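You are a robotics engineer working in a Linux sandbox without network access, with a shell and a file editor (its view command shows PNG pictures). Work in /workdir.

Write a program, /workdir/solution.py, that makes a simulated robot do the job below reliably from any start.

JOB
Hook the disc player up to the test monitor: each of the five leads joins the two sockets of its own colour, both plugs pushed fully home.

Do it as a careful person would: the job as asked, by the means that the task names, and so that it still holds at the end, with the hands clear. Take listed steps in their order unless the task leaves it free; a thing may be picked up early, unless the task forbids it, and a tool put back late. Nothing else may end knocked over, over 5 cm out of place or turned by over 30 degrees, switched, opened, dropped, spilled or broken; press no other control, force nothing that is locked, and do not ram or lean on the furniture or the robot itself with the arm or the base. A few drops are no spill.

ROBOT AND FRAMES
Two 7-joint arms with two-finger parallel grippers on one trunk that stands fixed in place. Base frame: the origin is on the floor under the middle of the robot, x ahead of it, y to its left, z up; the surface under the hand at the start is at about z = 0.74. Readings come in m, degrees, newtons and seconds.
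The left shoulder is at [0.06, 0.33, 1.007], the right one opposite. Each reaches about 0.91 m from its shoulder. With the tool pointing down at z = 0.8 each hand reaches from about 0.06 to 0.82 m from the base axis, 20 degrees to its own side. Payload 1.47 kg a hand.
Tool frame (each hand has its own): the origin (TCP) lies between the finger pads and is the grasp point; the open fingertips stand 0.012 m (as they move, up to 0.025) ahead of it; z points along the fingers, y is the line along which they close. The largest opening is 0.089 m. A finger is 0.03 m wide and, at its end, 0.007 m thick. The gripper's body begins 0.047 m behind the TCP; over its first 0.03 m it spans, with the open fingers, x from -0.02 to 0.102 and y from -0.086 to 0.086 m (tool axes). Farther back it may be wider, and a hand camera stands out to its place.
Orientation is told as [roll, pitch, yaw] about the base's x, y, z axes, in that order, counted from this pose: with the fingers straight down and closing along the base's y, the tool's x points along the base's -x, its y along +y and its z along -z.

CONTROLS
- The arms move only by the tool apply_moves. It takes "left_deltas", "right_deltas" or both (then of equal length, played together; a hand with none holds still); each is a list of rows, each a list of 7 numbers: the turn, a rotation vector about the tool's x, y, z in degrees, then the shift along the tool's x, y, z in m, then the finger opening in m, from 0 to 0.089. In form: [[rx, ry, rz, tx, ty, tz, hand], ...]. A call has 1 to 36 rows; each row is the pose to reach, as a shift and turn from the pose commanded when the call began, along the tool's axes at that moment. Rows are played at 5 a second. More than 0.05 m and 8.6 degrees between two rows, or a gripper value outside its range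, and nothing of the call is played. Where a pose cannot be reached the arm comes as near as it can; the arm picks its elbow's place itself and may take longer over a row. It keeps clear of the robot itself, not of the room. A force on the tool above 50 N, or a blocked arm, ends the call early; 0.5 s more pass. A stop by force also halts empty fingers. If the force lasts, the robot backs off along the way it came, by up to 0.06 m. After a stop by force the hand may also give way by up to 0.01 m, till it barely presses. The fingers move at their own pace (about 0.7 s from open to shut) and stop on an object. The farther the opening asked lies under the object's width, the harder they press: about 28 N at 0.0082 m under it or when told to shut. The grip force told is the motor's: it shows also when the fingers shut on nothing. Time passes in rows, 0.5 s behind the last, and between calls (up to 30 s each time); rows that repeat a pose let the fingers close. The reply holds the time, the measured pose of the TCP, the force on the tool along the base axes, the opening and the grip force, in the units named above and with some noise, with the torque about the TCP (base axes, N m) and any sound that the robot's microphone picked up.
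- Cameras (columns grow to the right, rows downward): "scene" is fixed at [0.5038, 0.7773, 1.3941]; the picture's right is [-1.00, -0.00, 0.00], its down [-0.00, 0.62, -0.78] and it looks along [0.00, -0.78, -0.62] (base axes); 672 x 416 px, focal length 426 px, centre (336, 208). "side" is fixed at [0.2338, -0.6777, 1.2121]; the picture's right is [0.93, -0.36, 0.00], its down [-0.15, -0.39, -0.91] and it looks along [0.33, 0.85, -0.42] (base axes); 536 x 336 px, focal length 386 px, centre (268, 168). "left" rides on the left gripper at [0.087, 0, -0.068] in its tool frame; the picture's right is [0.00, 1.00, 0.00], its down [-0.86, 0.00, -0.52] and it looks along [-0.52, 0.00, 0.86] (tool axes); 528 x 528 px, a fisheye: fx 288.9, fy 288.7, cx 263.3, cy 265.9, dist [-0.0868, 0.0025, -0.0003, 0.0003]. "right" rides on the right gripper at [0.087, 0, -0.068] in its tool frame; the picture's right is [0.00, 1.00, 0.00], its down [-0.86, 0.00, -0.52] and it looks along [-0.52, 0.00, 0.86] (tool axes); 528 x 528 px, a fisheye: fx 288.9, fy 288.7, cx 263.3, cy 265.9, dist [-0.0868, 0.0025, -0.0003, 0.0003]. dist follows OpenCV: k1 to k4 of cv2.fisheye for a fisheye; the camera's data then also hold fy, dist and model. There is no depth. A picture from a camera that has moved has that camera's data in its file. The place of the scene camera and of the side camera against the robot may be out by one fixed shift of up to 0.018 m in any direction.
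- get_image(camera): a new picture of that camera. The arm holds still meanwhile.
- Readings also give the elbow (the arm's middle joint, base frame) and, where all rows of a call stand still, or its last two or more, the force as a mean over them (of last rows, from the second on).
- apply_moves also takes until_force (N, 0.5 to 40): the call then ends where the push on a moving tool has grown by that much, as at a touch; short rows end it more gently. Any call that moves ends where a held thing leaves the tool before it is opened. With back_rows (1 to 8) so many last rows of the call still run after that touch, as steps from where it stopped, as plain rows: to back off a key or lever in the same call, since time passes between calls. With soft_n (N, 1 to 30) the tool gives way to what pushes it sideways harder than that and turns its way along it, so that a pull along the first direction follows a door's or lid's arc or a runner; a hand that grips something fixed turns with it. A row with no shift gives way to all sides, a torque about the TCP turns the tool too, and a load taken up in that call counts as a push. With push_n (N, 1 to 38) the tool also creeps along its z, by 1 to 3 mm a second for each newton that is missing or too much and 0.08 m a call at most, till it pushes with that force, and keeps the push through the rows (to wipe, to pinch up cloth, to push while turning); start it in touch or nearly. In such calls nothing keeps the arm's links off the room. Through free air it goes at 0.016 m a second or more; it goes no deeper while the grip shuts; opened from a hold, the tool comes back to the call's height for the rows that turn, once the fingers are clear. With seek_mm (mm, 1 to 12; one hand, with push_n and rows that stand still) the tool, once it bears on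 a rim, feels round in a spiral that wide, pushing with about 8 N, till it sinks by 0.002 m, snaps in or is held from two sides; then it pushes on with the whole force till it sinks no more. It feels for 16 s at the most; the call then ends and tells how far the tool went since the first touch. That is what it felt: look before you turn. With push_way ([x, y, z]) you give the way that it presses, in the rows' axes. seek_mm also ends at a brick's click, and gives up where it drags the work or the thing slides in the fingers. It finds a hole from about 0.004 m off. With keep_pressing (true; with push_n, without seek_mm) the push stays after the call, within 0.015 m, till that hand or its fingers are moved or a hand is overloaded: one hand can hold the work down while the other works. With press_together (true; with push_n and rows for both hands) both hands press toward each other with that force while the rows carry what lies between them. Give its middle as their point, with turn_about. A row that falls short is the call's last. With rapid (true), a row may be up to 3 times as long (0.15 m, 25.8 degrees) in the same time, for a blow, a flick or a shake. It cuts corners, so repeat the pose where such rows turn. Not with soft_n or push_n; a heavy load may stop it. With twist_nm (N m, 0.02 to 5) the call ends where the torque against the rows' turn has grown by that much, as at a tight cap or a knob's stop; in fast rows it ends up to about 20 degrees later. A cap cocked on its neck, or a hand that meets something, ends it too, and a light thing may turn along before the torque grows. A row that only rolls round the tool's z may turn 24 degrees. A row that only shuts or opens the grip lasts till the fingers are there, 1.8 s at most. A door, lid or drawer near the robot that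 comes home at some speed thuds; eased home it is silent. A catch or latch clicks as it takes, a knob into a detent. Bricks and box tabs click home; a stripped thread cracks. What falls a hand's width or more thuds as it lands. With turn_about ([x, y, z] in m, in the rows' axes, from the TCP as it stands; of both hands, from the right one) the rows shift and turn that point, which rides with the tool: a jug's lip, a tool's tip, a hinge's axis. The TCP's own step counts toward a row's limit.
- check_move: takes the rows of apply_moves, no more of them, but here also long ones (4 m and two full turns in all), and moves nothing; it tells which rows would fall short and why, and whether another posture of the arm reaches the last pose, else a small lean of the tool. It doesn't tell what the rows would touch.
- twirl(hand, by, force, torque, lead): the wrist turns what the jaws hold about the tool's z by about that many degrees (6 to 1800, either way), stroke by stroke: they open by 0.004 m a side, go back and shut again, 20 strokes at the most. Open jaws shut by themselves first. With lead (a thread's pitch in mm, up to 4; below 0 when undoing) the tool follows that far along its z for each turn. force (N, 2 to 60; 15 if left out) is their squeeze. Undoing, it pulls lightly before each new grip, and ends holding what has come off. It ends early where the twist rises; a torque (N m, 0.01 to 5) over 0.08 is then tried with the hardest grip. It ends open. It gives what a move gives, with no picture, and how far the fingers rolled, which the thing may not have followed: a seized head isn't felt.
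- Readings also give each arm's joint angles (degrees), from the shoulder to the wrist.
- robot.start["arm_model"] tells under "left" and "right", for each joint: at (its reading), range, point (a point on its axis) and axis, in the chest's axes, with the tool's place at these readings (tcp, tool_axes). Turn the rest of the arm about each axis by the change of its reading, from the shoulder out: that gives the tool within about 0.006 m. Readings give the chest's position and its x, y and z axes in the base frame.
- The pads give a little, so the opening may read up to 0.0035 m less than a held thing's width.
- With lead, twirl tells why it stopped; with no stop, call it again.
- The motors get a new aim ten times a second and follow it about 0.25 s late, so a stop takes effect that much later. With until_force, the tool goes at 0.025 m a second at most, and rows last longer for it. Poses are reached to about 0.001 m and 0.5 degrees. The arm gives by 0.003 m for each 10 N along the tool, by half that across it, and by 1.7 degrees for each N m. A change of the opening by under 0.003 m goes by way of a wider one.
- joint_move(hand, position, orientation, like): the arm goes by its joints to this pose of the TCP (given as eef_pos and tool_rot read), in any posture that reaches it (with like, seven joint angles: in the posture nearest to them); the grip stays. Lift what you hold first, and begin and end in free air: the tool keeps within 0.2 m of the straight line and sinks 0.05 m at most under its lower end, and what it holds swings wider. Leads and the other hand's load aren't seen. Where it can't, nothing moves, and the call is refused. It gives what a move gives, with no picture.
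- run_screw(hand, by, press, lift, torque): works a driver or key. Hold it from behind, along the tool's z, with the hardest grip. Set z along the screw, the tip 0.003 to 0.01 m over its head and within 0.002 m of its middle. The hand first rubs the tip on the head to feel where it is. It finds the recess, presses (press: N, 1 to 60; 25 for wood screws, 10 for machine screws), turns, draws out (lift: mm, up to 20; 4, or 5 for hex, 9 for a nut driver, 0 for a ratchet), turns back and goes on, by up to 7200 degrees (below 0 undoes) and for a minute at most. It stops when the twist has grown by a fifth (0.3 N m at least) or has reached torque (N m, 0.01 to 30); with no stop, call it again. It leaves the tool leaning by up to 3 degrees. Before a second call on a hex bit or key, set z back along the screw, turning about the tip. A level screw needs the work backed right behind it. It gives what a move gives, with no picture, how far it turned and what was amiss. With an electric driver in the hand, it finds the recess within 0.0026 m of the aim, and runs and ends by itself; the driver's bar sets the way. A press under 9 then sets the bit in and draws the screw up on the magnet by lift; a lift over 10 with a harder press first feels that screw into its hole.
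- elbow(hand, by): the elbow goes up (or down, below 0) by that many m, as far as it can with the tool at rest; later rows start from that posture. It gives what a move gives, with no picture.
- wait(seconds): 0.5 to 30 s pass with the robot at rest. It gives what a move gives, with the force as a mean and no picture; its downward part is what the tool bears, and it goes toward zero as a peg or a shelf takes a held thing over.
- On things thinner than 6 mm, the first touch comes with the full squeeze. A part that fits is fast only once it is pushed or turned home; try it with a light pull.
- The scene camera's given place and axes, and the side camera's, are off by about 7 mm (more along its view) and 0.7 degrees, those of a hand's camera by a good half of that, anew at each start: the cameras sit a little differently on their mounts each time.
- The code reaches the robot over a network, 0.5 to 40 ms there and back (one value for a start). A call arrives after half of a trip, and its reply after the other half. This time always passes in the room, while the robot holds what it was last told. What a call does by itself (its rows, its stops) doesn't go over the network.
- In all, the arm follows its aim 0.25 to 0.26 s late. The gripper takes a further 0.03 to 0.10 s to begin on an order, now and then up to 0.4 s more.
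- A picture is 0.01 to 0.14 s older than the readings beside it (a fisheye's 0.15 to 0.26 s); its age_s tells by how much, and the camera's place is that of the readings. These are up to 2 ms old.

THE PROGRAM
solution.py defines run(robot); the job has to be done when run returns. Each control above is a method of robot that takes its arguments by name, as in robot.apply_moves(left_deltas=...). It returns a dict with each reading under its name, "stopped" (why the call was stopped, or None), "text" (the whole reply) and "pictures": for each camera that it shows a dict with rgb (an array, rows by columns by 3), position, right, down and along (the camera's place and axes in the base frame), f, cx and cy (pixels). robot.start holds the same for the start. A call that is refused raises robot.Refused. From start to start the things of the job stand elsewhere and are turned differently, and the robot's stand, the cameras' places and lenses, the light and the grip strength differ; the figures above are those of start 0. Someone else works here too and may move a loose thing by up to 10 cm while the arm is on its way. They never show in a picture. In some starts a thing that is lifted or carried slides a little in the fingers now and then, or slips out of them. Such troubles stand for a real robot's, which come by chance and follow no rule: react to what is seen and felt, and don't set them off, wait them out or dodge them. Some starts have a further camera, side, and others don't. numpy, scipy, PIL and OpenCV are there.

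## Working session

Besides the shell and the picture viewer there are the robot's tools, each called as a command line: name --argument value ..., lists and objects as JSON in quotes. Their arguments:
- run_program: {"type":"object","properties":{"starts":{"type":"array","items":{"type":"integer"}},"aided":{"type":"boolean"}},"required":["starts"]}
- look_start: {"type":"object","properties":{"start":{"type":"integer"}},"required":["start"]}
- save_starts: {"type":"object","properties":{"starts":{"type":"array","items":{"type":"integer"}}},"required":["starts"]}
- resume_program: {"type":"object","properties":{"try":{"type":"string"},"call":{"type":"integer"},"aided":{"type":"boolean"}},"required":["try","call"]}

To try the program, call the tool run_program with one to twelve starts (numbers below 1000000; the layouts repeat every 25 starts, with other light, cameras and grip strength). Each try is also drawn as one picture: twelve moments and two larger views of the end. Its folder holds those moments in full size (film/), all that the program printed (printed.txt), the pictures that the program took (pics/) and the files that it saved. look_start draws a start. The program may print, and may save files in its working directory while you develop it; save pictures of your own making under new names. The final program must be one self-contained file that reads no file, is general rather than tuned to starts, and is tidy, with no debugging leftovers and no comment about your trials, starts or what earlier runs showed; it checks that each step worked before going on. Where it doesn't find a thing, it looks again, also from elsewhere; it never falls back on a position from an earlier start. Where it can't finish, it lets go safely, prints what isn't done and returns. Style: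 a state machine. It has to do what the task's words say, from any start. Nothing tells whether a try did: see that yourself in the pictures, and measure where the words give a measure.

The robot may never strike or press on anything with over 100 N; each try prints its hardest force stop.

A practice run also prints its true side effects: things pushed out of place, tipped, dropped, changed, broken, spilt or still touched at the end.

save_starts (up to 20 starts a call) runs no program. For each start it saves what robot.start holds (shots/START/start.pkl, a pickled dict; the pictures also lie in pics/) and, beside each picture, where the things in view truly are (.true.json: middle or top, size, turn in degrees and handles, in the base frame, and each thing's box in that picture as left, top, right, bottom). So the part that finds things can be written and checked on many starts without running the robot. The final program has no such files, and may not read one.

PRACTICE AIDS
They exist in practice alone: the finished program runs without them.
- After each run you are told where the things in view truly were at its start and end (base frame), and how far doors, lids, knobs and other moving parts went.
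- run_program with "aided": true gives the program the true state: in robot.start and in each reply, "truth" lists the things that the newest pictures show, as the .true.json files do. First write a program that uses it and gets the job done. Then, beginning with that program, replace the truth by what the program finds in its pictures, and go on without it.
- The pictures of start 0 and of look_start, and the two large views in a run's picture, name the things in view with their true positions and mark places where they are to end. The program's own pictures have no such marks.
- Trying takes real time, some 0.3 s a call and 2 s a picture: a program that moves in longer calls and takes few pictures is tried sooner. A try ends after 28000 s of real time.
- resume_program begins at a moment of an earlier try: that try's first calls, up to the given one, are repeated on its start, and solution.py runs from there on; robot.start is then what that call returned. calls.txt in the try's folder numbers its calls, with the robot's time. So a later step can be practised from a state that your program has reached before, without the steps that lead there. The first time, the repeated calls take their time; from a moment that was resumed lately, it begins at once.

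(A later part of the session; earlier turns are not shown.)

```bash
cd /workdir && cat src/b_vision.py
```

```text
# ---------------------------------------------------------------- pictures

# Hue range, and the saturation on a lead's edge, in a picture whose bench is made grey.
PAINT = {"red": (-14, 12.5, 0.62), "orange": (12.5, 44, 0.62), "green": (85, 155, 0.27), "blue": (-165, -105, 0.34)}


class View:
    """A hand camera's picture, with the tool's pose and opening at that time."""

    def __init__(self, picture, tool, opening, mount):
        self.rgb = np.asarray(picture["rgb"])
        self.tool, self.opening = tool, opening
        self.focal = np.array([picture["f"], picture.get("fy", picture["f"])])
        self.centre = np.array([picture["cx"], picture["cy"]])
        self.dist = np.array(picture["dist"])
        self.given_at = np.array(picture["position"], float)
        given = np.array([picture["right"], picture["down"], picture["along"]], float).T
        self.given_axes = Rotation.from_matrix(given).as_matrix()
        self.remount(mount)

    def remount(self, mount):
        """Correct the camera's given place by a shift and a turn in its own axes."""
        self.at = self.given_at + self.given_axes @ mount[:3]
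        self.axes = self.given_axes @ Rotation.from_rotvec(mount[3:]).as_matrix()

    def _stretch(self, angle):
        return np.polyval(np.r_[self.dist[::-1], 1.0], angle * angle)

    def project(self, points):
        local = (np.asarray(points) - self.at) @ self.axes
        radius = np.hypot(local[..., 0], local[..., 1]) + 1e-12
        angle = np.minimum(np.arctan2(radius, local[..., 2]), 1.5)
        return local[..., :2] * (angle * self._stretch(angle) / radius)[..., None] * self.focal + self.centre

    def camera_rays(self, pixels):
        flat = (np.asarray(pixels) - self.centre) / self.focal
        radius = np.linalg.norm(flat, axis=-1) + 1e-12
        angle = radius
        for _ in range(12):
            angle = radius / self._stretch(angle)
        return np.concatenate([flat * (np.sin(angle) / radius)[..., None], np.cos(angle)[..., None]], -1)

    def sample(self, image, points, outside=0.0):
        """The image's values where these points show."""
        return self.sample_pixels(image, self.project(points), outside)

    @staticmethod
    def sample_pixels(image, pixels, outside=0.0):
        return ndimage.map_coordinates(image, [pixels[..., 1], pixels[..., 0]], np.float32, order=1, cval=outside)

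    def outline(self, *parts):
        """The mask of some convex bodies, each given by points."""
        mask = np.zeros(self.rgb.shape[:2], np.uint8)
        for points in parts:
            hull = cv2.convexHull(np.round(self.project(points) * 16).astype(np.int32))
            cv2.fillConvexPoly(mask, hull, 1, shift=4)
        return mask

    @cached_property
    def clear(self):
        """1 where the picture shows the room, 0 on the gripper and off the lens."""
        half, tip = self.opening / 2, finger_tip(self.opening)
        parts = []
        for sign in (1, -1):
            section = (((0, tip), (0.007, tip), (0, tip - 0.047), (0.007, tip - 0.047)),
                       ((0, tip - 0.018), (0.013, tip - 0.018), (0, tip - 0.05), (0.013, tip - 0.05)),
                       ((0.002, tip - 0.042), (0.016, tip - 0.042), (0.034, tip - 0.066), (0.002, tip - 0.08),
                        (0.05, tip - 0.08)))
            for shape in section:
                parts.append(self.tool.to_base([[x, sign * (half + y), z] for y, z in shape
                                                for x in (-FINGER_HALF_WIDTH, FINGER_HALF_WIDTH)]))
        hidden = self.outline(*parts)
        rows, columns = np.indices(hidden.shape)
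        hidden[np.hypot(columns - self.centre[0], rows - self.centre[1]) > 0.97 * self.focal[0]] = 1
        hidden[rows > self.centre[1] + 0.56 * self.focal[1]] = 1
        return 1 - cv2.dilate(hidden, np.ones((5, 5), np.uint8))

    @cached_property
    def bench_colour(self):
        height, width = self.rgb.shape[:2]
        patch = self.rgb[height // 8:height // 2:2, width // 5:4 * width // 5:2].reshape(-1, 3)
        return np.maximum(np.median(patch, axis=0), 10.0)

    @cached_property
    def tones(self):
        """Hue, saturation and brightness, all counted from the bench's colour."""
        even = cv2.GaussianBlur(self.rgb.astype(np.float32), (0, 0), 0.6) / self.bench_colour
        warm = even[..., 0] - (even[..., 1] + even[..., 2]) / 2
        yellow = (even[..., 1] - even[..., 2]) * 0.866
        bright = even.mean(axis=2)
        return np.degrees(np.arctan2(yellow, warm)), np.hypot(warm, yellow) / (bright + 0.05), bright

    @cached_property
    def paint(self):
        """For each colour, how much of each pixel has it: 0 to 1."""
        hue, saturation, bright = self.tones
        lit = np.clip((bright - 0.12) / 0.08, 0, 1)
        maps = {colour: (hue > low) * (hue <= high) * lit * np.clip(saturation / edge - 0.5, 0, 1)
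                for colour, (low, high, edge) in PAINT.items()}
        glare = min(1.7, float(np.mean(255.0 / self.bench_colour)))
        pale = (saturation < 0.5) & (hue > -25) & (hue < 60)
        shining = np.clip(2 * (bright - 1) / (glare - 1) - 0.5, 0, 1) * (saturation > 0.1)
        fringe = cv2.dilate((saturation > 0.6).astype(np.uint8), np.ones((5, 5), np.uint8))
        shaded = np.clip((saturation - 0.13) / 0.1, 0, 1) * np.clip((bright - 0.5) / 0.25, 0, 1) * (1 - fringe)
        maps["white"] = pale * np.maximum(shining, shaded)
        return {colour: amount.astype(np.float32) for colour, amount in maps.items()}

    @cached_property
    def value(self):
        return self.rgb.max(axis=2).astype(np.float32)

    def disc(self, unit, colour):
        """The mask of a socket's disc, with a margin."""
        return self.outline(unit.socket(colour) + circle(DISC_RADIUS + 0.002, np.arange(0, 360, 20), unit.frame[1]))

    def seated_plugs(self, unit, colours):
        """The mask of these plugs, sitting in the unit."""
        return self.outline(*[plug_rings(unit.seat(colour), unit.inward, part)
                              for colour in colours for part in (BODY, BOOT)])


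# ---------------------------------------------------------------- sockets

def circle(radius, angles, across):
    angles = np.radians(angles)
    return radius * (np.outer(np.cos(angles), across) + np.outer(np.sin(angles), UP))


def search_unit(view, near, reach, colours=None):
    """Look for a row of five sockets, each of another colour, within reach (x, y) of a place."""
    cell = 0.002
    xs = np.arange(-reach[0] - 0.03, reach[0] + 0.03, cell)
    ys = np.arange(-reach[1] - 0.07, reach[1] + 0.07, cell)
    grid = near + np.stack(np.meshgrid(xs, ys, [0.0], indexing="ij"), -1)
    inner = view.project(grid + circle(0.007, np.arange(0, 360, 45), heading(90)))
    outer = view.project(grid + circle(0.0145, [0, 40, 75, 105, 140, 180], heading(90)))
    dark = view.sample_pixels((view.tones[2] < 0.55).astype(np.float32), outer).mean(-1)
    discs = np.array([view.sample_pixels(view.paint[c] * view.clear, inner).mean(-1) * dark ** 2 for c in COLOURS])
    best = None
    for yaw in np.arange(-24, 25, 1.5):
        steps = np.outer(np.arange(-2, 3), heading(yaw + 90)[:2]) * SOCKET_PITCH / cell
        slots = np.array([np.roll(discs, -np.round(step).astype(int), (1, 2)) for step in steps])
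        if colours:
            total = sum(slots[i, COLOURS.index(c)] for i, c in enumerate(colours))
        else:
            total = np.minimum(slots.max(1).sum(0), slots.max(0).sum(0))
        total = ndimage.uniform_filter(total, 2) * (np.abs(grid[:, :, 0, :2] - near[:2]) <= reach).all(-1)
        i, j = np.unravel_index(total.argmax(), total.shape)
        if best is None or total[i, j] > best[0]:
            best = total[i, j], grid[i, j, 0], yaw, slots[:, :, i, j]
    score, centre, yaw, table = best
    if colours:
        return Unit(centre, yaw, colours) if score > 1.7 else None
    order = tuple(COLOURS[k] for k in table.argmax(1))
    return Unit(centre, yaw, order) if len(set(order)) == 5 and table.max(1).min() > 0.25 else None


def edges(view, image, lines):
    """Where the image steps from dark to bright along each line of points, and whether it clearly does."""
    profile = view.sample(image, lines)
    low, high = profile[..., :4].mean(-1), profile[..., -4:].mean(-1)
    part = np.clip(2 * (profile - low[..., None]) / np.maximum(high - low, 1)[..., None] - 0.5, 0, 1)
    step = lines[..., 1, :] - lines[..., 0, :]
    return lines[..., -1, :] - (part.sum(-1, keepdims=True) - 0.5) * step, high > 1.45 * low + 6


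def rim_rays(view, unit, slack, ignore=None):
    """Rays, in the camera's axes, to points on the rims of the sockets' discs, and whose they are."""
    across = unit.frame[1]
    usable = view.clear * (1 - cv2.dilate(view.seated_plugs(unit, unit.plugged), np.ones((7, 7), np.uint8)))
    usable = (usable if ignore is None else usable * (1 - ignore)).astype(np.float32)
    spokes = circle(1.0, np.arange(0, 360, 7.5), across)
    steps = np.arange(-slack, slack + 1e-6, 0.001)
    shifts = steps[:, None, None] * across + steps[None, :, None] * UP
    rims = unit.sockets[:, None] + shifts[:, :, None, None]
    inside = view.project(rims + (DISC_RADIUS - 0.002) * spokes[::3])
    outside = view.project(rims + (DISC_RADIUS + 0.002) * spokes[::3])
    level = np.log(view.value + 10)
    step = np.clip(view.sample_pixels(level, inside) - view.sample_pixels(level, outside), -0.7, 0.7)
    fit = (step * view.sample_pixels(usable, inside) * view.sample_pixels(usable, outside)).sum((2, 3))
    shift = shifts[np.unravel_index(ndimage.gaussian_filter(fit, 1.0).argmax(), fit.shape)]

    radii = DISC_RADIUS + np.linspace(0.0035, -0.0035, 29)
    lines = unit.sockets[:, None, None] + shift + spokes[:, None] * radii[:, None]
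    points, good = edges(view, view.value, lines)
    good &= view.sample(usable, lines).min(-1) > 0.99
    return view.camera_rays(view.project(points[good])), np.nonzero(good)[0]


def rim_errors(view, unit, rays, owners):
    """By how much the rays miss the rims, on the unit's panel."""
    rays = rays @ view.axes.T
    hits = view.at + rays * ((unit.centre - view.at) @ unit.inward / (rays @ unit.inward))[:, None]
    return np.linalg.norm(hits - unit.sockets[owners], axis=1) - DISC_RADIUS


def track_unit(view, unit, slack=0.008, ignore=None):
    """Bring the unit's place up to date from one picture.  False if it isn't where it was."""
    trial = Unit(unit.centre, unit.yaw, unit.colours, unit.has_screen, unit.plugged)
    start = np.r_[unit.centre[:2], unit.yaw]

    def errors(guess):
        trial.centre, trial.yaw = np.r_[guess[:2], unit.centre[2]], guess[2]
        return np.r_[rim_errors(view, trial, rays, owners) / 0.0003, (guess - start) / [0.01, 0.01, 1.0]]

    for reach in (slack, 0.002):
        rays, owners = rim_rays(view, trial, reach, ignore)
        if len(owners) < 25:
            return False
        fit = least_squares(errors, np.r_[trial.centre[:2], trial.yaw], x_scale=[0.001, 0.001, 0.5], loss="soft_l1")
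        close = np.abs(errors(fit.x)[:-3]) < 2.5
    seen = [i for i in range(5) if np.sum(close & (owners == i)) >= 8]
    if close.mean() < 0.7 or sum(disc_paint(view, trial, i, unit.colours[i]) > 0.2 for i in seen) < 2:
        return False
    unit.centre, unit.yaw = trial.centre, float(trial.yaw)
    return True


def finger_rays(views):
    """Rays, in the camera's axes, to the ends and the outer sides of the open fingers."""
    view, reach = views[0], np.linspace(-0.003, 0.003, 25)
    brightest = np.max([other.value * 128 / other.bench_colour.max() for other in views], axis=0)
    ends = [[(FINGER_HALF_WIDTH, sign * (OPEN_SIDE - inset), OPEN_END + step) for step in reach]
            for sign in (1, -1) for inset in (0.002, 0.003, 0.004)]
    sides = [[(FINGER_HALF_WIDTH, sign * (OPEN_SIDE + step), OPEN_END - inset) for step in reach]
             for sign in (1, -1) for inset in (0.004, 0.007, 0.010)]
    found = [edges(view, brightest, view.tool.to_base(lines)) for lines in (ends, sides)]
    return [view.camera_rays(view.project(points[good])) for points, good in found]


def finger_errors(view, rays):
    """By how much these rays miss the fingers' ends and sides."""
    eye = view.tool.to_tool(view.at)
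    ends, sides = (eye + way * (FINGER_HALF_WIDTH - eye[0]) / way[:, :1]
                   for way in (part @ view.axes.T @ view.tool.axes for part in rays))
    return np.r_[ends[:, 2] - OPEN_END, np.abs(sides[:, 1]) - OPEN_SIDE]


def fit_mount(views, unit, height=None):
    """Fit the camera's mount and the unit's place to several pictures.  Gives the mount, or None.

    Without a height for the sockets this is a first, rough fit.  With one, the open fingers count too.
    """
    def errors(guess):
        unit.centre, unit.yaw = np.r_[guess[6:8], height or guess[8]], float(guess[9])
        terms = [guess[:3] / 0.004, guess[3:6] / 0.007]
        for view, (rays, owners) in zip(views, rims):
            view.remount(guess[:6])
            terms.append(rim_errors(view, unit, rays, owners) / (0.003 * norm(view.at - unit.centre)))
        return np.concatenate(terms + ([finger_errors(views[0], fingers) / 0.0002] if height else []))

    guess = np.r_[np.zeros(6), unit.centre, unit.yaw]
    for slack in (0.004, 0.002, 0.002) if height else (0.014, 0.006, 0.002):
        rims, fingers = [rim_rays(view, unit, slack) for view in views], finger_rays(views)
        guess = least_squares(errors, guess, x_scale=[0.001] * 3 + [0.003] * 3 + [0.001] * 3 + [0.5], loss="soft_l1").x
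        misses = np.abs(errors(guess)[6:])
    log("calibrate", (guess * 1000).round(1).tolist(), (finger_errors(views[0], fingers) * 1000).round(1)[1::3].tolist(), [len(o) for _, o in rims], "fit", np.median(misses).round(2), np.mean(misses < 1.5).round(2))  #DEV
    enough = sum(len(owners) >= 40 for _, owners in rims) >= 3
    return guess[:6] if enough and np.mean(misses < 1.5) > 0.8 else None


def disc_paint(view, unit, index, colour):
    """How much of this colour a socket's disc shows."""
    ring = unit.sockets[index] + circle(0.0075, np.arange(0, 360, 20), unit.frame[1])
    return float(view.sample(view.paint[colour] * view.clear, ring).mean())


def read_row(views, unit):
    """Settle which five marks on the panel are the sockets, and their colours.  False if that is in doubt."""
    def worst_rim(trial):
        counts = np.zeros(5)
        for view in views:
            rays, owners = rim_rays(view, trial, 0.001)
            counts += np.bincount(owners[np.abs(rim_errors(view, trial, rays, owners)) < 0.0007], minlength=5)
        log("rims", counts)  #DEV
        return counts.min()

    trials = [Unit(unit.centre + slot * SOCKET_PITCH * unit.frame[1], unit.yaw, ()) for slot in (-1, 0, 1)]
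    counts = [worst_rim(trial) for trial in trials]
    unit.centre = trials[int(np.argmax(counts))].centre
    table = np.array([[max(disc_paint(view, unit, index, colour) for view in views) for colour in COLOURS]
                      for index in range(5)])
    chosen = linear_sum_assignment(-table)
    unit.colours = tuple(COLOURS[k] for k in chosen[1])
    log("row", unit.colours, table[chosen].round(2))  #DEV
    return max(counts) >= 60 and np.sum(table[chosen] > 0.5) >= 4


# ---------------------------------------------------------------- leads

def patch(along, across):
    """A grid of points in the frame of a plug or a cable, given in millimetres."""
    return np.array([[s, v] for s in along for v in across]) * 0.001


def laid_out(points, at, yaw):
    return np.asarray(at)[..., None, :] + points @ np.array([heading(yaw), heading(yaw + 90)])


class BenchMap:
    """The bench from above, a cell to the millimetre, drawn from the nearest of some pictures."""
    CELL = 0.001

    def __init__(self, views, units, bench, low, high):
        self.bench, self.low = bench, np.array(low[:2], float)
        xs, ys = (np.arange(low[k], high[k], self.CELL) for k in (0, 1))
        self.points = np.stack(np.meshgrid(xs, ys, [bench + 0.004], indexing="ij"), -1)[:, :, 0]
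        shape = self.points.shape[:2]
        self.paint = {colour: np.zeros(shape, np.float32) for colour in COLOURS}
        self.overhead = np.zeros(shape, bool)  # where a plugged cable may hang in the air
        taken = np.zeros(shape, bool)
        nearest = np.full(shape, np.inf)
        for view in views:
            pixels = view.project(self.points)
            distance = np.linalg.norm(self.points - view.at, axis=-1)
            use = (view.sample_pixels(self.bench_shown(view, units), pixels) > 0.99) & (distance < nearest)
            nearest[use] = distance[use]
            for colour in COLOURS:
                self.paint[colour][use] = view.sample_pixels(view.paint[colour], pixels[use])
            self.overhead[use] = self.under_cables(view, units, self.points[use])
            _, saturation, bright = view.tones
            taken[use] = view.sample_pixels((saturation > 0.2) | (bright < 0.3), pixels[use]) > 0.5
        self.seen = np.isfinite(nearest)
        taken = ndimage.binary_closing(taken | (self.paint["white"] > 0.5), iterations=2)
        self.bulky = self.distance_to(self.distance_to(~taken) > 0.017) < 0.027
        self.mask = {colour: self.without_specks((self.paint[colour] > 0.5) & ~self.bulky) for colour in COLOURS}

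    @staticmethod
    def bench_shown(view, units):
        shown = view.clear.copy()
        for unit in units:
            shown &= 1 - view.seated_plugs(unit, unit.plugged)
            for box in unit.boxes:
                for left in np.linspace(*box[1], 10, endpoint=False):
                    slab = (box[0], (left, left + np.ptp(box[1]) / 10), box[2])
                    shown &= 1 - view.outline(unit.centre + corners(slab) @ unit.frame)
        return shown

    @staticmethod
    def under_cables(view, units, points):
        """Which of these places have a plugged cable over them, at any height that the picture allows."""
        under = np.zeros(len(points), bool)
        for unit in units:
            for colour in unit.plugged:
                near = np.linalg.norm(points - unit.seat(colour), axis=1) < 0.12
                for height in np.arange(0, SOCKET_HEIGHT, 0.003):
                    under[near] |= view.sample(view.paint[colour], points[near] + height * UP) > 0.5
        return under

    @staticmethod
    def without_specks(mask, least=25):
        labels, _ = ndimage.label(mask, np.ones((3, 3)))
        return mask & (np.bincount(labels.ravel())[labels] >= least)

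    def distance_to(self, mask):
        return np.minimum(cv2.distanceTransform((~mask).astype(np.uint8), cv2.DIST_L2, 5), 1000) * self.CELL

    def sample(self, image, points, outside=0.0):
        cells = (np.asarray(points)[..., :2] - self.low) / self.CELL
        return ndimage.map_coordinates(image, [cells[..., 0], cells[..., 1]], np.float32, order=1, cval=outside)

    def lead(self, colour, near=None):
        """Where this lead lies: the long marks of its colour, and any that reaches a given place."""
        mask = self.mask[colour]
        labels = ndimage.label(self.distance_to(mask) < 0.012)[0] * mask
        sizes = np.bincount(labels[mask & (self.distance_to(self.bulky) > 0.03)], minlength=labels.max() + 1)
        keep = sizes > 0.3 * sizes.max()
        if near is not None:
            keep[labels[mask][np.linalg.norm(self.points[mask] - near, axis=1) < 0.015]] = True
        return keep[labels]

    def others(self, colour):
        """Where the other leads lie."""
        return np.any([mask for name, mask in self.mask.items() if name != colour], axis=0)

    def find_plugs(self, colour):
        """Loose plugs of this colour, the surest first."""
        body = patch(range(-13, 9, 3), (-4, -2, 0, 2, 4))
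        boot = patch(range(-29, -16, 2), (-1, 0, 1))
        beside = np.r_[patch(range(-12, 9, 4), (-13, -11, 11, 13)), patch(range(-32, -20, 2), (-9, -7, 7, 9))]
        ahead = patch(range(17, 28, 2), (-4, -2, 0, 2, 4))
        paint = self.paint[colour]
        crowd = np.maximum(paint, np.float32(0.5) * ~self.seen)
        spots = self.points[::2, ::2][self.distance_to(~self.mask[colour])[::2, ::2] >= 0.004]
        if not len(spots):
            return []
        yaws = np.arange(-180, 180, 6)
        scores = np.zeros((len(spots), len(yaws)))
        for k, yaw in enumerate(yaws):
            inside, tail, front = (self.sample(paint, laid_out(part, spots, yaw)).mean(1)
                                   for part in (body, boot, ahead))
            flank = self.sample(crowd, laid_out(beside, spots, yaw), 1.0).mean(1)
            scores[:, k] = 0.7 * inside + 0.3 * tail - 0.8 * flank - 0.5 * front - 0.5 * (tail < 0.3)
        plugs = []
        while scores.max() > 0.6:
            i, k = np.unravel_index(scores.argmax(), scores.shape)
            plug = Plug(colour, np.r_[spots[i, :2], self.bench + PLUG_RADIUS], float(yaws[k]), float(scores[i, k]))
            apart = np.abs((spots - spots[i]) @ np.array([heading(plug.yaw), heading(plug.yaw + 90)]).T)
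            scores[(apart[:, 0] < 0.032) & (apart[:, 1] < 0.011)] = 0
            if self.has_cable(plug):
                plugs.append(plug)
        return plugs

    def has_cable(self, plug):
        """Whether a thin line of the plug's colour goes on from its back, or under a unit."""
        fan = np.array([heading(plug.yaw + 180 + turn) for turn in np.arange(-45, 46, 1.5)])
        arcs = plug.at + np.arange(0.030, 0.075, 0.005)[:, None, None] * fan
        filled = (self.sample(self.mask[plug.colour], arcs) > 0.5).mean(1)
        hidden = self.sample(self.seen, arcs[:, len(fan) // 2]) < 0.5
        return np.mean((filled > 0) & (filled < 0.3) | hidden) > 0.55


def fit_plug(view, colour, place, count, pull=None, ignore=None):
    """Match a plug's outline to the picture.

    place(values) gives the plug's middle and axis for so many values, which start at 0 and are
    scaled like millimetres.  Gives the values, and how well the outline fits: up to 1.
    """
    zoom = 3
    at, axis = place(np.zeros(count))
    around = view.project(plug_rings(at, axis, ((-0.05, 0.018), (0.03, 0.018))))
    low, high = np.floor(around.min(0)), np.ceil(around.max(0))
    columns, rows = (low[k] + np.arange(int(high[k] - low[k]) * zoom) / zoom for k in (0, 1))
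    pixels = np.stack(np.meshgrid(columns, rows), -1)
    paint = view.sample_pixels(view.paint[colour], pixels)
    counts = view.sample_pixels(np.ones_like(view.value) if ignore is None else 1.0 - ignore, pixels)
    vote = (2 * paint - 1) * counts

    def outline(values):
        mask = np.zeros(paint.shape, np.uint8)
        for part in (BODY, BOOT, STUB):
            points = (view.project(plug_rings(*place(values), part)) - low) * zoom
            cv2.fillConvexPoly(mask, cv2.convexHull(np.round(points * 16).astype(np.int32)), 255, cv2.LINE_AA, 4)
        return mask * np.float32(1 / 255)

    area = max(float((outline(np.zeros(count)) * counts).sum()), 1.0)

    def cost(values):
        return -float((outline(values) * vote).sum()) / area + (0 if pull is None else np.sum(pull * values ** 2))

    values = np.zeros(count)
    for size in (2.5, 0.8):
        simplex = values + np.vstack([np.zeros(count), size * np.eye(count)])
        values = minimize(cost, values, method="Nelder-Mead",
                          options={"initial_simplex": simplex, "xatol": 0.05, "fatol": 1e-4}).x
    mask = outline(values) * counts
    return values, float((mask * paint).sum() / max(mask.sum(), 1.0))


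def refine_plug(view, plug):
    """A loose plug's exact place, from a picture taken close by."""
    def place(values):
        return plug.at + np.r_[values[:2] * 0.001, 0.0], heading(plug.yaw + 2 * values[2])

    values, score = fit_plug(view, plug.colour, place, 3)
    at, axis = place(values)
    return Plug(plug.colour, at, yaw_of(axis), score)


def fit_seated_plug(view, unit, colour):
    """How far the plug stands out beyond its seat, or None if the picture doesn't tell."""
    def place(values):
        at = unit.seat(colour) - values[0] * 0.001 * unit.inward + values[1] * 0.001 * unit.frame[1]
        return at, heading(unit.yaw + 2 * values[2])

    ignore = view.disc(unit, colour) | (1 - view.clear)
    values, score = fit_plug(view, colour, place, 3, np.array([0, 0.002, 0.002]), ignore)
    log("seated", colour, values.round(2), round(score, 2))  #DEV
    return values[0] * 0.001 if score > 0.75 and abs(values[1]) < 3 else None


def socket_is_empty(view, unit, colour):
    """Whether the part of the disc's rim shows that a plug would hide."""
    spokes = circle(1.0, np.arange(0, 360, 10), unit.frame[1])
    inside, outside = (unit.socket(colour) + (DISC_RADIUS + step) * spokes for step in (-0.0025, 0.003))
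    plug = view.seated_plugs(unit, [colour]) * view.clear
    hidden = (view.sample(plug, inside) > 0.99) & (view.sample(plug, outside) > 0.99)
    shows = view.sample(view.value, inside[hidden]) > 1.45 * view.sample(view.value, outside[hidden]) + 6
    log("empty?", colour, int(shows.sum()), len(shows))  #DEV
    return len(shows) >= 3 and shows.mean() > 0.7
```

```bash
cd /workdir && cat devlog.py build.py dev.py lg.py sh.py t11.py t18.py t24.py; ls; ls tries 2>/dev/null | tail -30
```

```text
import pickle as _pk, time as _tm
_LOG=open('log.txt','w'); _T0=_tm.time()
def log(*a):
    _LOG.write(' '.join(str(np.round(x,4)) if isinstance(x,(np.ndarray,float,np.floating)) else str(x) for x in a)+'\n'); _LOG.flush()
class _Spy:
    def __init__(s,robot): s.r=robot; s.start=robot.start; s.Refused=robot.Refused; s.n=0; s.calls=0; s.truth=None
    def __getattr__(s,k):
        f=getattr(s.r,k)
        def g(**kw):
            r=f(**kw); s.calls+=1
            if k=='get_image': s.truth=r.get('truth'); return r
            hs=[h for h in HANDS if h+'_deltas' in kw or kw.get('hand')==h]
            ex=[l for l in r['text'].split('\n') if not l.startswith(('left_','right_','time','chest','left joints','right joints'))]
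            log('   #%d t=%.1f'%(s.calls,r['time']),k[:5],{a:b for a,b in kw.items() if not a.endswith('deltas')} or '',*['%s n%d %s %s F%s w%.4f'%(h[0],len(kw.get(h+'_deltas',[])),r[h+'_eef_pos'],r[h+'_tool_rot'],r.get(h+'_mean force',r[h+'_force']),r[h+'_width']) for h in hs],ex or '')
            return r
        return g
_look=Rig.look; _init=Rig.__init__
def _newinit(s,robot): _init(s,_Spy(robot))
def _newlook(s,hand):
    v=_look(s,hand); R=s.robot
    d=dict(hand=hand,picture=dict(rgb=cv2.imencode('.png',v.rgb)[1],f=v.focal[0],fy=v.focal[1],cx=v.centre[0],cy=v.centre[1],dist=v.dist,position=v.given_at,right=v.given_axes[:,0],down=v.given_axes[:,1],along=v.given_axes[:,2]),tool=(v.tool.at,*v.tool.angles),opening=v.opening,mount=s.mount[hand],truth=R.truth,units=[(u.centre,u.yaw,u.colours,u.has_screen,set(u.plugged)) for u in getattr(s,'dev_units',{}).values()])
    _pk.dump(d,open('v%03d.pkl'%R.n,'wb')); log('   #%d VIEW'%R.calls,R.n,hand,'real %.0f'%(_tm.time()-_T0),[round(x) for x in s.reading[hand+'_joint angles']],round(s.reading[hand+'_elbow'][2],2)); v.number=R.n; R.n+=1
    return v
Rig.__init__=_newinit; Rig.look=_newlook

import sys as _sys
def _traced(name,tag):
    f=getattr(Job,name)
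    def g(s,*a):
        fr=_sys._getframe(1); k=fr.f_code.co_name
        if k!='lay_down': log(tag,'%s+%d'%(k,fr.f_lineno-fr.f_code.co_firstlineno))
        return f(s,*a)
    setattr(Job,name,g)
_traced('give_up_grip','GIVE UP'); _traced('back_out','BACK OUT')
_CAP=3300
_plan=Job.plan
def _capped(s):
    if _tm.time()-_T0>_CAP or s.rig.reading['time']>1100:
        print('DEV CAP'); return State.DONE
    return _plan(s)
Job.plan=_capped
_run=Job.run
def _guarded(s):
    try: _run(s)
    except Exception:
        import traceback; log(traceback.format_exc()); print(traceback.format_exc())
    print('sim',s.rig.reading['time'],'real',round(_tm.time()-_T0),dict((k.name,v) for k,v in s.rounds.items()))
Job.run=_guarded
import glob,sys,re
# build.py dev [extra.py] | final
src=''.join(open(f).read() for f in sorted(glob.glob('/workdir/src/*.py')))
if sys.argv[1]=='final':
    src=''.join(l for l in src.splitlines(True) if not l.rstrip().endswith('#DEV')).rstrip()+'\n'
else:
    src+='\n'+open('/workdir/devlog.py').read()+''.join(open(f).read() for f in sys.argv[2:])
compile(src,'solution.py','exec')
open('/workdir/solution.py','w').write(src); print(len(src.splitlines()),'lines')
import glob,pickle,json,sys,time
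src=''.join(open(f).read() for f in sorted(glob.glob('/workdir/src/*.py')))
def log(*a): print(*a)
exec(compile(src,'all','exec'))
from mont import mont
def pview(f,mount=np.zeros(6),w=0.089):
    r=pickle.load(open(f,'rb')); h=list(r['pictures'])[0]
    v=View(r['pictures'][h],Pose.from_axes(*r['tool'][h]),w,mount); v.rep=r; return v
BGR={'red':(0,0,255),'orange':(0,140,255),'green':(0,200,0),'blue':(255,60,0),'white':(255,255,255)}
def drawmap(m,plugs=()):
    im=np.zeros(m.seen.shape+(3,),np.uint8); im[m.seen]=70; im[m.bulky]=(110,40,110)
    for c in COLOURS: im[m.mask[c]]=BGR[c]
    for p in plugs:
        a=((p.at[:2]-m.low)/m.CELL)[::-1]; b=a+35*p.axis[:2][::-1]
        cv2.line(im,tuple(a.astype(int)),tuple(b.astype(int)),(0,255,255),1); cv2.circle(im,tuple(a.astype(int)),20,(0,255,255),1)
    return im[::-1,::-1].copy()
def lv(f,mount=None):
    d=pickle.load(open(f,'rb')); p=dict(d['picture']); p['rgb']=cv2.imdecode(p['rgb'],1)
    v=View(p,Pose(*d['tool']),d['opening'],d['mount'] if mount is None else mount); v.truth=d['truth']; v.hand=d['hand']
    v.units=[Unit(*u) for u in d['units']]; return v
def sheet(d,idx,cols=4,scale=1.0,out='v/a.png'):
    ims=[]
    for i in idx:
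        v=lv(f'{d}/v{i:03d}.pkl'); im=cv2.resize(v.rgb[::-1,::-1,::-1],None,fx=scale,fy=scale,interpolation=cv2.INTER_AREA if scale<1 else cv2.INTER_CUBIC).copy(); cv2.putText(im,f'{i}{v.hand[0]}',(5,25),0,0.8,(0,255,255),2); ims.append(im)
    cv2.imwrite(out,mont(ims,cols))
import sys,glob,re
d=sorted(glob.glob('runs/'+sys.argv[1]))[-1]
out=[];cur='';n=0
for l in open(d+'/log.txt'):
    l=l.rstrip()
    if 'VIEW' in l: n=int(l.split()[2]); continue
    if l.startswith('   #'):
        call=l.split()[0]
        if 'stopped' in l and 'as much as was asked' not in l: cur+=' !STOP('+call+')'
        m=re.search(r"heard: ([a-z ]*)",l)
        if m and m.group(1)!='snap': cur+=' ('+m.group(1)+')'
        continue
    f=lambda s:' '.join('%.3f'%float(x) if abs(float(x))<1 else '%.0f'%float(x) for x in re.findall(r'-?\d+\.?\d*(?:e[-+]\d+)?',s))
    if l.startswith('STEP'):
        p=l.split(); print(cur); cur=f'{call} v{n} {p[1]} {p[2][0]} '+f(' '.join(p[3:]).split('Plug')[0])+(' CABLE' if 'cable' in l else '')+(' TO '+f(l.split('array')[1].split('score')[0]) if 'Plug' in l else '')
    elif l.startswith('plugs'):
        if not l.endswith('missing 0'): cur+=' miss'+l.split()[-1]+f'@v{n}'
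    elif l.startswith('pushed'): cur+=' d%.0f'%float(l.split('[')[1].split()[0])
    elif l.startswith('seated'): cur+=' seat '+l.split('[')[1].split()[0]+'/'+l.split()[-1]
    elif l.startswith('room'): cur+=' '+l.replace('np.float64','').replace('room ','').replace(' ','').replace('0.0','')
    elif l.startswith('unit ['): cur+=f' v{n}'
    elif l.startswith(('GIVE','BACK','unit not','unit moved','Trace','NOTE')): cur+=f' <{l[:100]} {call} v{n}>'
    elif l.startswith('STATE'):
        s=l.split()[1]
        if s in('LAY_DOWN','RESEAT','CHECK','TIP_UNIT'): cur+=' '+s
print(cur)
from dev import *
d=glob.glob('runs/'+sys.argv[1])[-1]
sheet(d,eval('list(np.r_[%s])'%sys.argv[2]),int(sys.argv[3]) if len(sys.argv)>3 else 4,float(sys.argv[4]) if len(sys.argv)>4 else 0.8)
from dev import *
import re
for d in sorted(glob.glob('runs/'+sys.argv[1]+'*')):
    if not d[-1].isdigit(): continue
    L=open(d+'/log.txt').read().split('\n'); print(d,[l for l in L if l.startswith('units')])
    for i,l in enumerate(L):
        if 'VIEW' in l: n=int(l.split()[2])
        if l.startswith('STEP'): col=l.split()[1]
        if l.startswith('refined'):
            at=np.array(re.search(r'\[(.*?)\]',l).group(1).split(),float); v0=lv(f'{d}/v{n:03d}.pkl')
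        if l.startswith('STATE CARRY') and 'w0.01' in L[i-1] and not L[i-2].startswith('BACK'):
            m=re.findall(r'\[(.*?)\]',L[i-1]); p=np.array(eval(m[0])); r=Rotation.from_euler('xyz',eval(m[1]),degrees=True).as_matrix()@TOOL_DOWN
            g=Pose.from_axes(p,r); mid=g.to_tool(at)*[1,0,1]; w=L[i-1].split('w')[-1][:6]
        if l.startswith('STATE INSERT'):
            v=lv(f'{d}/v{n:03d}.pkl'); pl=[t for t in v.truth if t['name']==col+' plug']
            res=[]
            for k in L[i+1:]:
                if k.startswith('STATE'): break
                if k.startswith('pushed'): res.append(np.array(k.split('[')[1].strip('] ').split(),float).round(1).tolist())
            if not pl: print(n,'no truth'); continue
            t=min(pl,key=lambda t:norm(np.array(t['centre'])-v.tool.at))
            t0=min([t for t in v0.truth if t['name']==col+' plug'],key=lambda t:norm(np.array(t['centre'])-at))
            e=(np.array(t['centre'])-v.tool.to_base(mid))*1000
            print('%3d'%n,v.hand[0],col[:3],'w',w,'roll %3.0f'%v.tool.roll,'err',e.round(1),'tilt',t['tilt'],'| pick err',((np.array(t0['centre'])-at)*1000).round(1),t0['tilt'],res[0] if len(res)==1 else ('MISS',[r[0] for r in res]))
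# planner on saved lookouts: t18.py run:view ...
from dev import *
import dev
dev.log=lambda *a:None
ims=[]
for a in sys.argv[1:]:
    r,n=a.split(':'); n=n.split('-'); d=glob.glob('runs/'+r)[-1]
    idx=range(int(n[0])-1,int(n[-1])+1)
    vs=[lv(f'{d}/v{i:03d}.pkl') for i in idx]; U=dict(zip(HANDS,vs[-1].units)); mid=np.mean([u.centre for u in U.values()],0)
    t=time.time(); m=BenchMap(vs,U.values(),mid[2]-SOCKET_HEIGHT,mid-[0.45,0.56,0],mid+[0.14,0.56,0])
    P={c:m.find_plugs(c)[:sum(c not in u.plugged for u in U.values())] for c in COLOURS if any(c not in u.plugged for u in U.values())}
    t1=time.time(); pl=Planner(m,U,P,[]); s=pl.next_step()
    print(a,'%.1f %.1f'%(t1-t,time.time()-t1),' '.join(e.colour[0]+e.hand[0]+'?'*(e.plug is None)+'C'*bool(pl.cornered(e))+'H'*(not pl.plug_in(e))+'!'*int(pl.would_cover(e)) for e in sorted(pl.ends,key=pl.rank)),'=>',s and (s.colour,s.hand,'cable'*s.by_cable,'UNDER'*bool(s.under_unit)))
    im=drawmap(m,[p for c in P for p in P[c]]); im[m.overhead[::-1,::-1]&~np.any(list(m.mask.values()),0)[::-1,::-1]]=(130,130,0)
    px=lambda p:tuple((np.array(m.seen.shape)-1-(p[:2]-m.low)/m.CELL)[::-1].astype(int))
    if s:
        cv2.circle(im,px(s.at),12,(255,0,255),3)
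        if s.to: cv2.arrowedLine(im,px(s.at),px(s.to.at),(255,0,255),2); cv2.line(im,px(s.to.at),px(s.to.at+0.04*heading(s.to.yaw)),(255,255,0),2)
    im=cv2.resize(im[40:520,60:-60],None,fx=0.5,fy=0.5,interpolation=cv2.INTER_AREA); cv2.putText(im,a,(5,20),0,0.6,(0,255,255),2); ims.append(im)
cv2.imwrite('v/a.png',mont(ims,3))
import re,glob,sys
for d in sorted(glob.glob('runs/'+sys.argv[1])):
    L=open(d+'/log.txt').read().split('\n'); on=False; cur=''
    for l in L:
        if l.startswith('STEP'): name=d[9:]+' '+' '.join(l.split()[1:3])
        if l.startswith('aimed'): on=True; cur=name; x0=None; continue
        if on and l.startswith('STATE'):
            on=False
            if len(sys.argv)<3 or re.search(sys.argv[2],cur): print(cur)
        if on and l.startswith('   #') and ' n' in l:
            m=re.search(r'n\d+ \[([^\]]*)\] \[([^\]]*)\] F\[([^\]]*)\]',l)
            p=[float(x) for x in m.group(1).split(',')]; F=[float(x) for x in m.group(3).split(',')]
            if x0 is None: x0=p[0]
            h=re.search(r"heard: ([a-z ]*)",l)
            cur+=' |%.1f F%.0f,%.0f%s'%((p[0]-x0)*1000,-F[0],F[2],' '+h.group(1).upper() if h else '')
        if on and l.startswith('pushed'): cur+=' d%.0f'%float(l.split('[')[1].split()[0])
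        if on and l.startswith('home'): cur+=' H%.1f'%(float(l.split()[1])*1000)
        if on and l.startswith('NOTE'): cur+=' '+l[5:12]
ba0.py
build.py
cam.py
col.py
dev.py
devlog.py
lg.py
lib0.py
lst.py
mont.py
pics
runs
sh.py
shots
solution.py
src
src_v1
src_v2
start0
t1.py
t10.py
t11.py
t12.py
t13.py
t14.py
t15.py
t16.py
t17.py
t18.py
t19.py
t2.py
t20.py
t21.py
t22.py
t23.py
t24.py
t3.py
t4.py
t5.py
t6.py
t7.py
t8.py
t9.py
top.py
v
x1.py
x2.py
x3.py
```

```bash
cd /workdir && ls runs | tail -20; python3 t24.py '015_*' | cut -c1-230 | head -70
```

```text
012_start18
012_start21
012_start24
012_start3
012_start36
012_start39
013_start24
014_start24
015_start28
015_start46
015_start49
015_start50
015_start51
015_start52
015_start54
015_start55
015_start56
015_start57
015_start58
015_start64
start28 blue left |0.0 F-1,-0 d6 |0.5 F8,2 |4.9 F8,4 SNAP |5.6 F14,5 H11.4
start28 blue right |0.0 F0,-1 d8 |0.5 F7,0 |4.5 F8,4 SNAP |5.3 F10,2 H12.9
start28 green right |0.0 F-0,-1 d8 |1.1 F10,4 |5.0 F8,4 SNAP |5.5 F12,6 H13.0
start28 orange right |0.0 F5,-1 d7 |2.3 F11,0 |6.1 F12,5 SNAP |6.6 F18,5 H13.7
start28 orange left |0.0 F0,-1 d7 |1.0 F9,4 |3.5 F8,5 |3.5 F5,3 |3.5 F2,2 no snap |-38.0 F0,0
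start28 orange left |0.0 F-1,-0 d7 |1.8 F8,2 |6.1 F9,4 |6.1 F5,1 |6.0 F0,2 no snap |-38.5 F0,1
start28 orange left |0.0 F-2,-3 d7 |0.9 F8,-1 |5.2 F10,1 |5.1 F3,-0 |5.0 F-2,-2 no snap |-38.8 F0,-0
start28 orange left |0.0 F-2,-1 d5 |0.8 F3,1 |2.7 F10,6 |2.6 F4,6 |2.5 F-2,2 no snap |2.9 F8,8 |3.5 F11,8 H8.7
start28 white right |0.0 F1,1 d8 |0.7 F7,2 |5.7 F9,5 SNAP |6.2 F15,5 H14.4
start28 white left |0.0 F0,-0 d7 |0.4 F7,2 |3.8 F10,3 SNAP |5.2 F11,5 H12.5
start28 red right |0.0 F1,1 d0 |8.6 F3,1 d9 |9.9 F8,2 |12.8 F12,5 SNAP |13.0 F17,7 H13.2
start28 green left |0.0 F-1,0 d6 |0.7 F8,4 |4.7 F8,4 SNAP |5.5 F12,5 H11.6
start28 red left |0.0 F-1,-2 d6 |0.2 F10,-1 |4.5 F11,3 |4.4 F7,1 |4.3 F-1,1 no snap |-36.0 F-0,-0
start28 red left |0.0 F0,1 d-0 |0.3 F1,2 d-0 |12.3 F6,1 SNAP sought  d11 |12.4 F4,1 H11.5
start46 orange right |0.0 F1,-0 d8 |1.3 F10,3 |5.8 F8,4 SNAP |6.0 F14,6 H13.4
start46 orange left |0.0 F-0,0 d8 |0.8 F8,3 |5.4 F8,5 SNAP |7.9 F10,5 H16.0
start46 green left |0.0 F2,2 d7 |0.2 F6,5 |4.7 F8,5 SNAP |5.8 F12,7 H13.0
start46 white left |0.0 F1,0 d2 |5.5 F-1,1 d8 |6.8 F9,5 |9.8 F8,4 |9.9 F7,4 |9.8 F-1,2 no snap |-33.0 F-0,-0
start46 white left |0.0 F0,-1 d8 |0.4 F7,1 |4.8 F8,4 SNAP |5.4 F8,4 H13.5
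start46 blue left |0.0 F-1,-0 d7 |0.5 F8,3 |5.0 F9,5 SNAP |5.6 F12,4 H12.9
start46 blue right |0.0 F1,0 d-1 |7.7 F2,2 d7 |8.7 F10,6 |12.8 F10,7 SNAP |12.9 F16,8 H12.2
start46 green right |0.0 F-1,-2 d7 |0.6 F8,2 |5.6 F10,6 SNAP |5.8 F16,7 H13.0
start46 white right |0.0 F-0,-0 d8 |1.1 F9,2 |5.7 F8,3 SNAP |5.9 F16,5 H14.0
start46 red right |0.0 F-0,-0 d7 |0.9 F9,4 |4.8 F7,3 SNAP |5.6 F13,6 H13.0
start46 red left |0.0 F-2,-1 d7 |0.4 F7,4 |4.1 F10,3 |4.1 F1,2 SNAP |4.0 F-2,2 no snap |-34.9 F-0,0 POP
start46 red left |0.0 F0,-0 d7 |0.4 F8,5 |4.1 F8,4 |4.0 F2,1 SNAP |3.9 F-2,0 no snap |-38.6 F0,-0 POP
start46 red left |0.0 F0,-0 d6 |1.4 F8,2 |5.1 F9,4 SNAP |6.3 F11,6 H12.6
start49 red left |0.0 F-3,-4 d7 |0.8 F8,1 |4.9 F9,2 SNAP |5.7 F14,3 H12.5
start49 green right |0.0 F-0,-0 d8 |0.1 F7,1 |5.0 F10,3 SNAP |5.1 F16,6 H12.8
start49 orange right |0.0 F-0,-2 d8 |0.6 F8,1 |5.7 F10,5 SNAP |5.8 F15,6 H13.7
start49 blue right |0.0 F0,-3 d0 |7.1 F8,-0 d7 |10.7 F8,-2 |12.4 F20,6 SNAP |12.7 F24,7 H12.8
start49 blue left |0.0 F-0,-1 d7 |0.6 F9,2 |5.3 F10,6 SNAP |5.4 F17,8 H12.6
start49 green left |0.0 F2,-1 d7 |0.8 F8,3 |5.5 F9,3 SNAP |5.6 F17,6 H12.5
start49 orange left |0.0 F2,-1 d7 |0.8 F8,-1 |5.3 F9,3 SNAP |5.7 F13,3 H12.4
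start49 white left |0.0 F1,0 d8 |1.0 F9,4 |5.4 F8,5 SNAP |5.8 F11,4 H13.9
start49 white right |0.0 F4,-1 d8 |4.0 F8,2 |6.1 F14,4 SNAP |6.2 F18,4 H14.1
start49 red right |0.0 F0,-1 d7 |-0.1 F6,0 |4.4 F7,3 SNAP |5.3 F12,4 H12.8
start50 blue left |0.0 F1,-0 d6 |0.4 F9,2 |5.5 F11,2 SNAP |5.6 F13,4 H12.2
start50 blue right |0.0 F1,-0 d8 |0.2 F8,-2 |4.5 F8,4 SNAP |5.6 F13,4 H13.5
start50 orange right |0.0 F4,-0 d7 |2.4 F11,1 |6.4 F11,3 SNAP |6.5 F16,5 H13.8
start50 orange left |0.0 F-0,0 d6 |0.9 F8,2 |5.8 F12,6 SNAP |5.8 F12,5 H11.5
start50 green right |0.0 F0,-0 d8 |0.8 F9,3 |4.9 F8,4 SNAP |5.9 F12,6 H13.3
start50 green left |0.0 F-0,0 d7 |0.5 F9,1 |4.9 F8,4 SNAP |5.5 F15,7 H12.1
start50 red left |0.0 F-0,-0 d8 |0.2 F8,2 |4.1 F8,3 SNAP |5.2 F14,5 H13.2
start50 red right |0.0 F-0,-1 d8 |1.6 F10,0 |5.6 F11,4 SNAP |6.0 F17,6 H13.5
start50 white right |0.0 F1,0 d7 |1.6 F7,3 |5.7 F8,4 SNAP |7.1 F13,6 H14.2
start50 white left |0.0 F-2,-4 d8 |0.0 F8,1 |4.1 F7,4 SNAP |5.1 F11,4 H12.8
start51 orange right |0.0 F-1,-1 d7 |0.5 F6,2 |4.1 F8,4 |4.1 F3,2 |4.0 F0,2 no snap |-38.2 F-0,0
start51 orange right |0.0 F-2,-2 d8 |0.2 F6,1 |4.1 F8,2 SNAP |5.0 F10,2 H12.8
start51 orange left |0.0 F-1,-1 d7 |1.0 F9,2 |4.8 F8,3 SNAP |7.4 F12,4 H13.9
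start51 blue left |0.0 F0,-2 d6 |1.0 F8,2 |3.3 F7,3 |3.3 F6,4 |3.3 F2,3 no snap |-35.4 F-1,0
start51 blue right |0.0 F0,0 d7 |0.2 F7,1 |4.0 F8,2 SNAP |5.2 F12,4 H11.8
start51 blue left |0.0 F0,-0 d5 |1.4 F9,3 |5.2 F9,4 SNAP |6.6 F15,4 H11.9
start51 green right |0.0 F1,0 d5 |1.1 F8,4 |4.8 F8,3 SNAP |6.4 F12,4 H11.6
start51 green left |0.0 F1,-2 d6 |0.7 F8,-1 |5.5 F9,2 SNAP |5.7 F15,4 H11.7
start51 white right |0.0 F1,-3 d7 |0.1 F7,-1 |4.9 F8,2 SNAP |5.4 F12,3 H12.8
start51 white left |0.0 F-2,-2 d7 |0.3 F7,1 |4.9 F8,2 SNAP |5.6 F16,7 H12.4
start51 red right |0.0 F0,-2 d7 |0.5 F9,2 |5.3 F9,2 SNAP |5.6 F13,6 H12.3
start51 red left |0.0 F-0,-2 d6 |3.3 F8,2 |5.6 F8,4 SNAP |5.7 F17,6 H11.8
start52 blue left |0.0 F-1,-2 d7 |0.6 F9,4 |5.0 F8,5 SNAP |5.2 F14,5 H11.7
start52 blue right |0.0 F0,0 d6 |0.8 F9,1 |5.8 F8,3 SNAP |5.9 F14,4 H11.6
start52 green right |0.0 F0,-1 d6 |1.0 F9,2 |5.1 F9,2 SNAP |5.5 F14,4 H11.6
start52 orange right |0.0 F-1,-0 d6 |0.8 F8,2 |4.7 F8,4 SNAP |5.7 F14,7 H11.7
start52 orange left |0.0 F-0,0 d7 |0.0 F6,1 |3.9 F8,3 SNAP |5.2 F8,4 H12.7
start52 green left |0.0 F0,-1 d6 |0.5 F9,4 |5.2 F9,5 SNAP |5.3 F14,6 H10.9
start52 white left |0.0 F-0,-1 d7 |0.4 F9,3 |4.4 F8,4 SNAP |5.7 F10,4 H12.3
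start52 white right |0.0 F1,2 d-1 |8.5 F-0,0 d8 |8.7 F9,3 |12.8 F11,5 SNAP |13.0 F15,6 H12.2
start52 red right |0.0 F-2,-0 d7 |0.7 F9,3 |5.4 F8,4 SNAP |5.6 F15,7 H12.0
start52 red left |0.0 F-0,-0 d6 |0.5 F8,2 |5.1 F8,5 SNAP |5.4 F14,6 H11.4
start54 blue right |0.0 F-1,0 d5 |1.1 F8,3 |5.1 F9,4 SNAP |6.1 F10,4 H11.0
```

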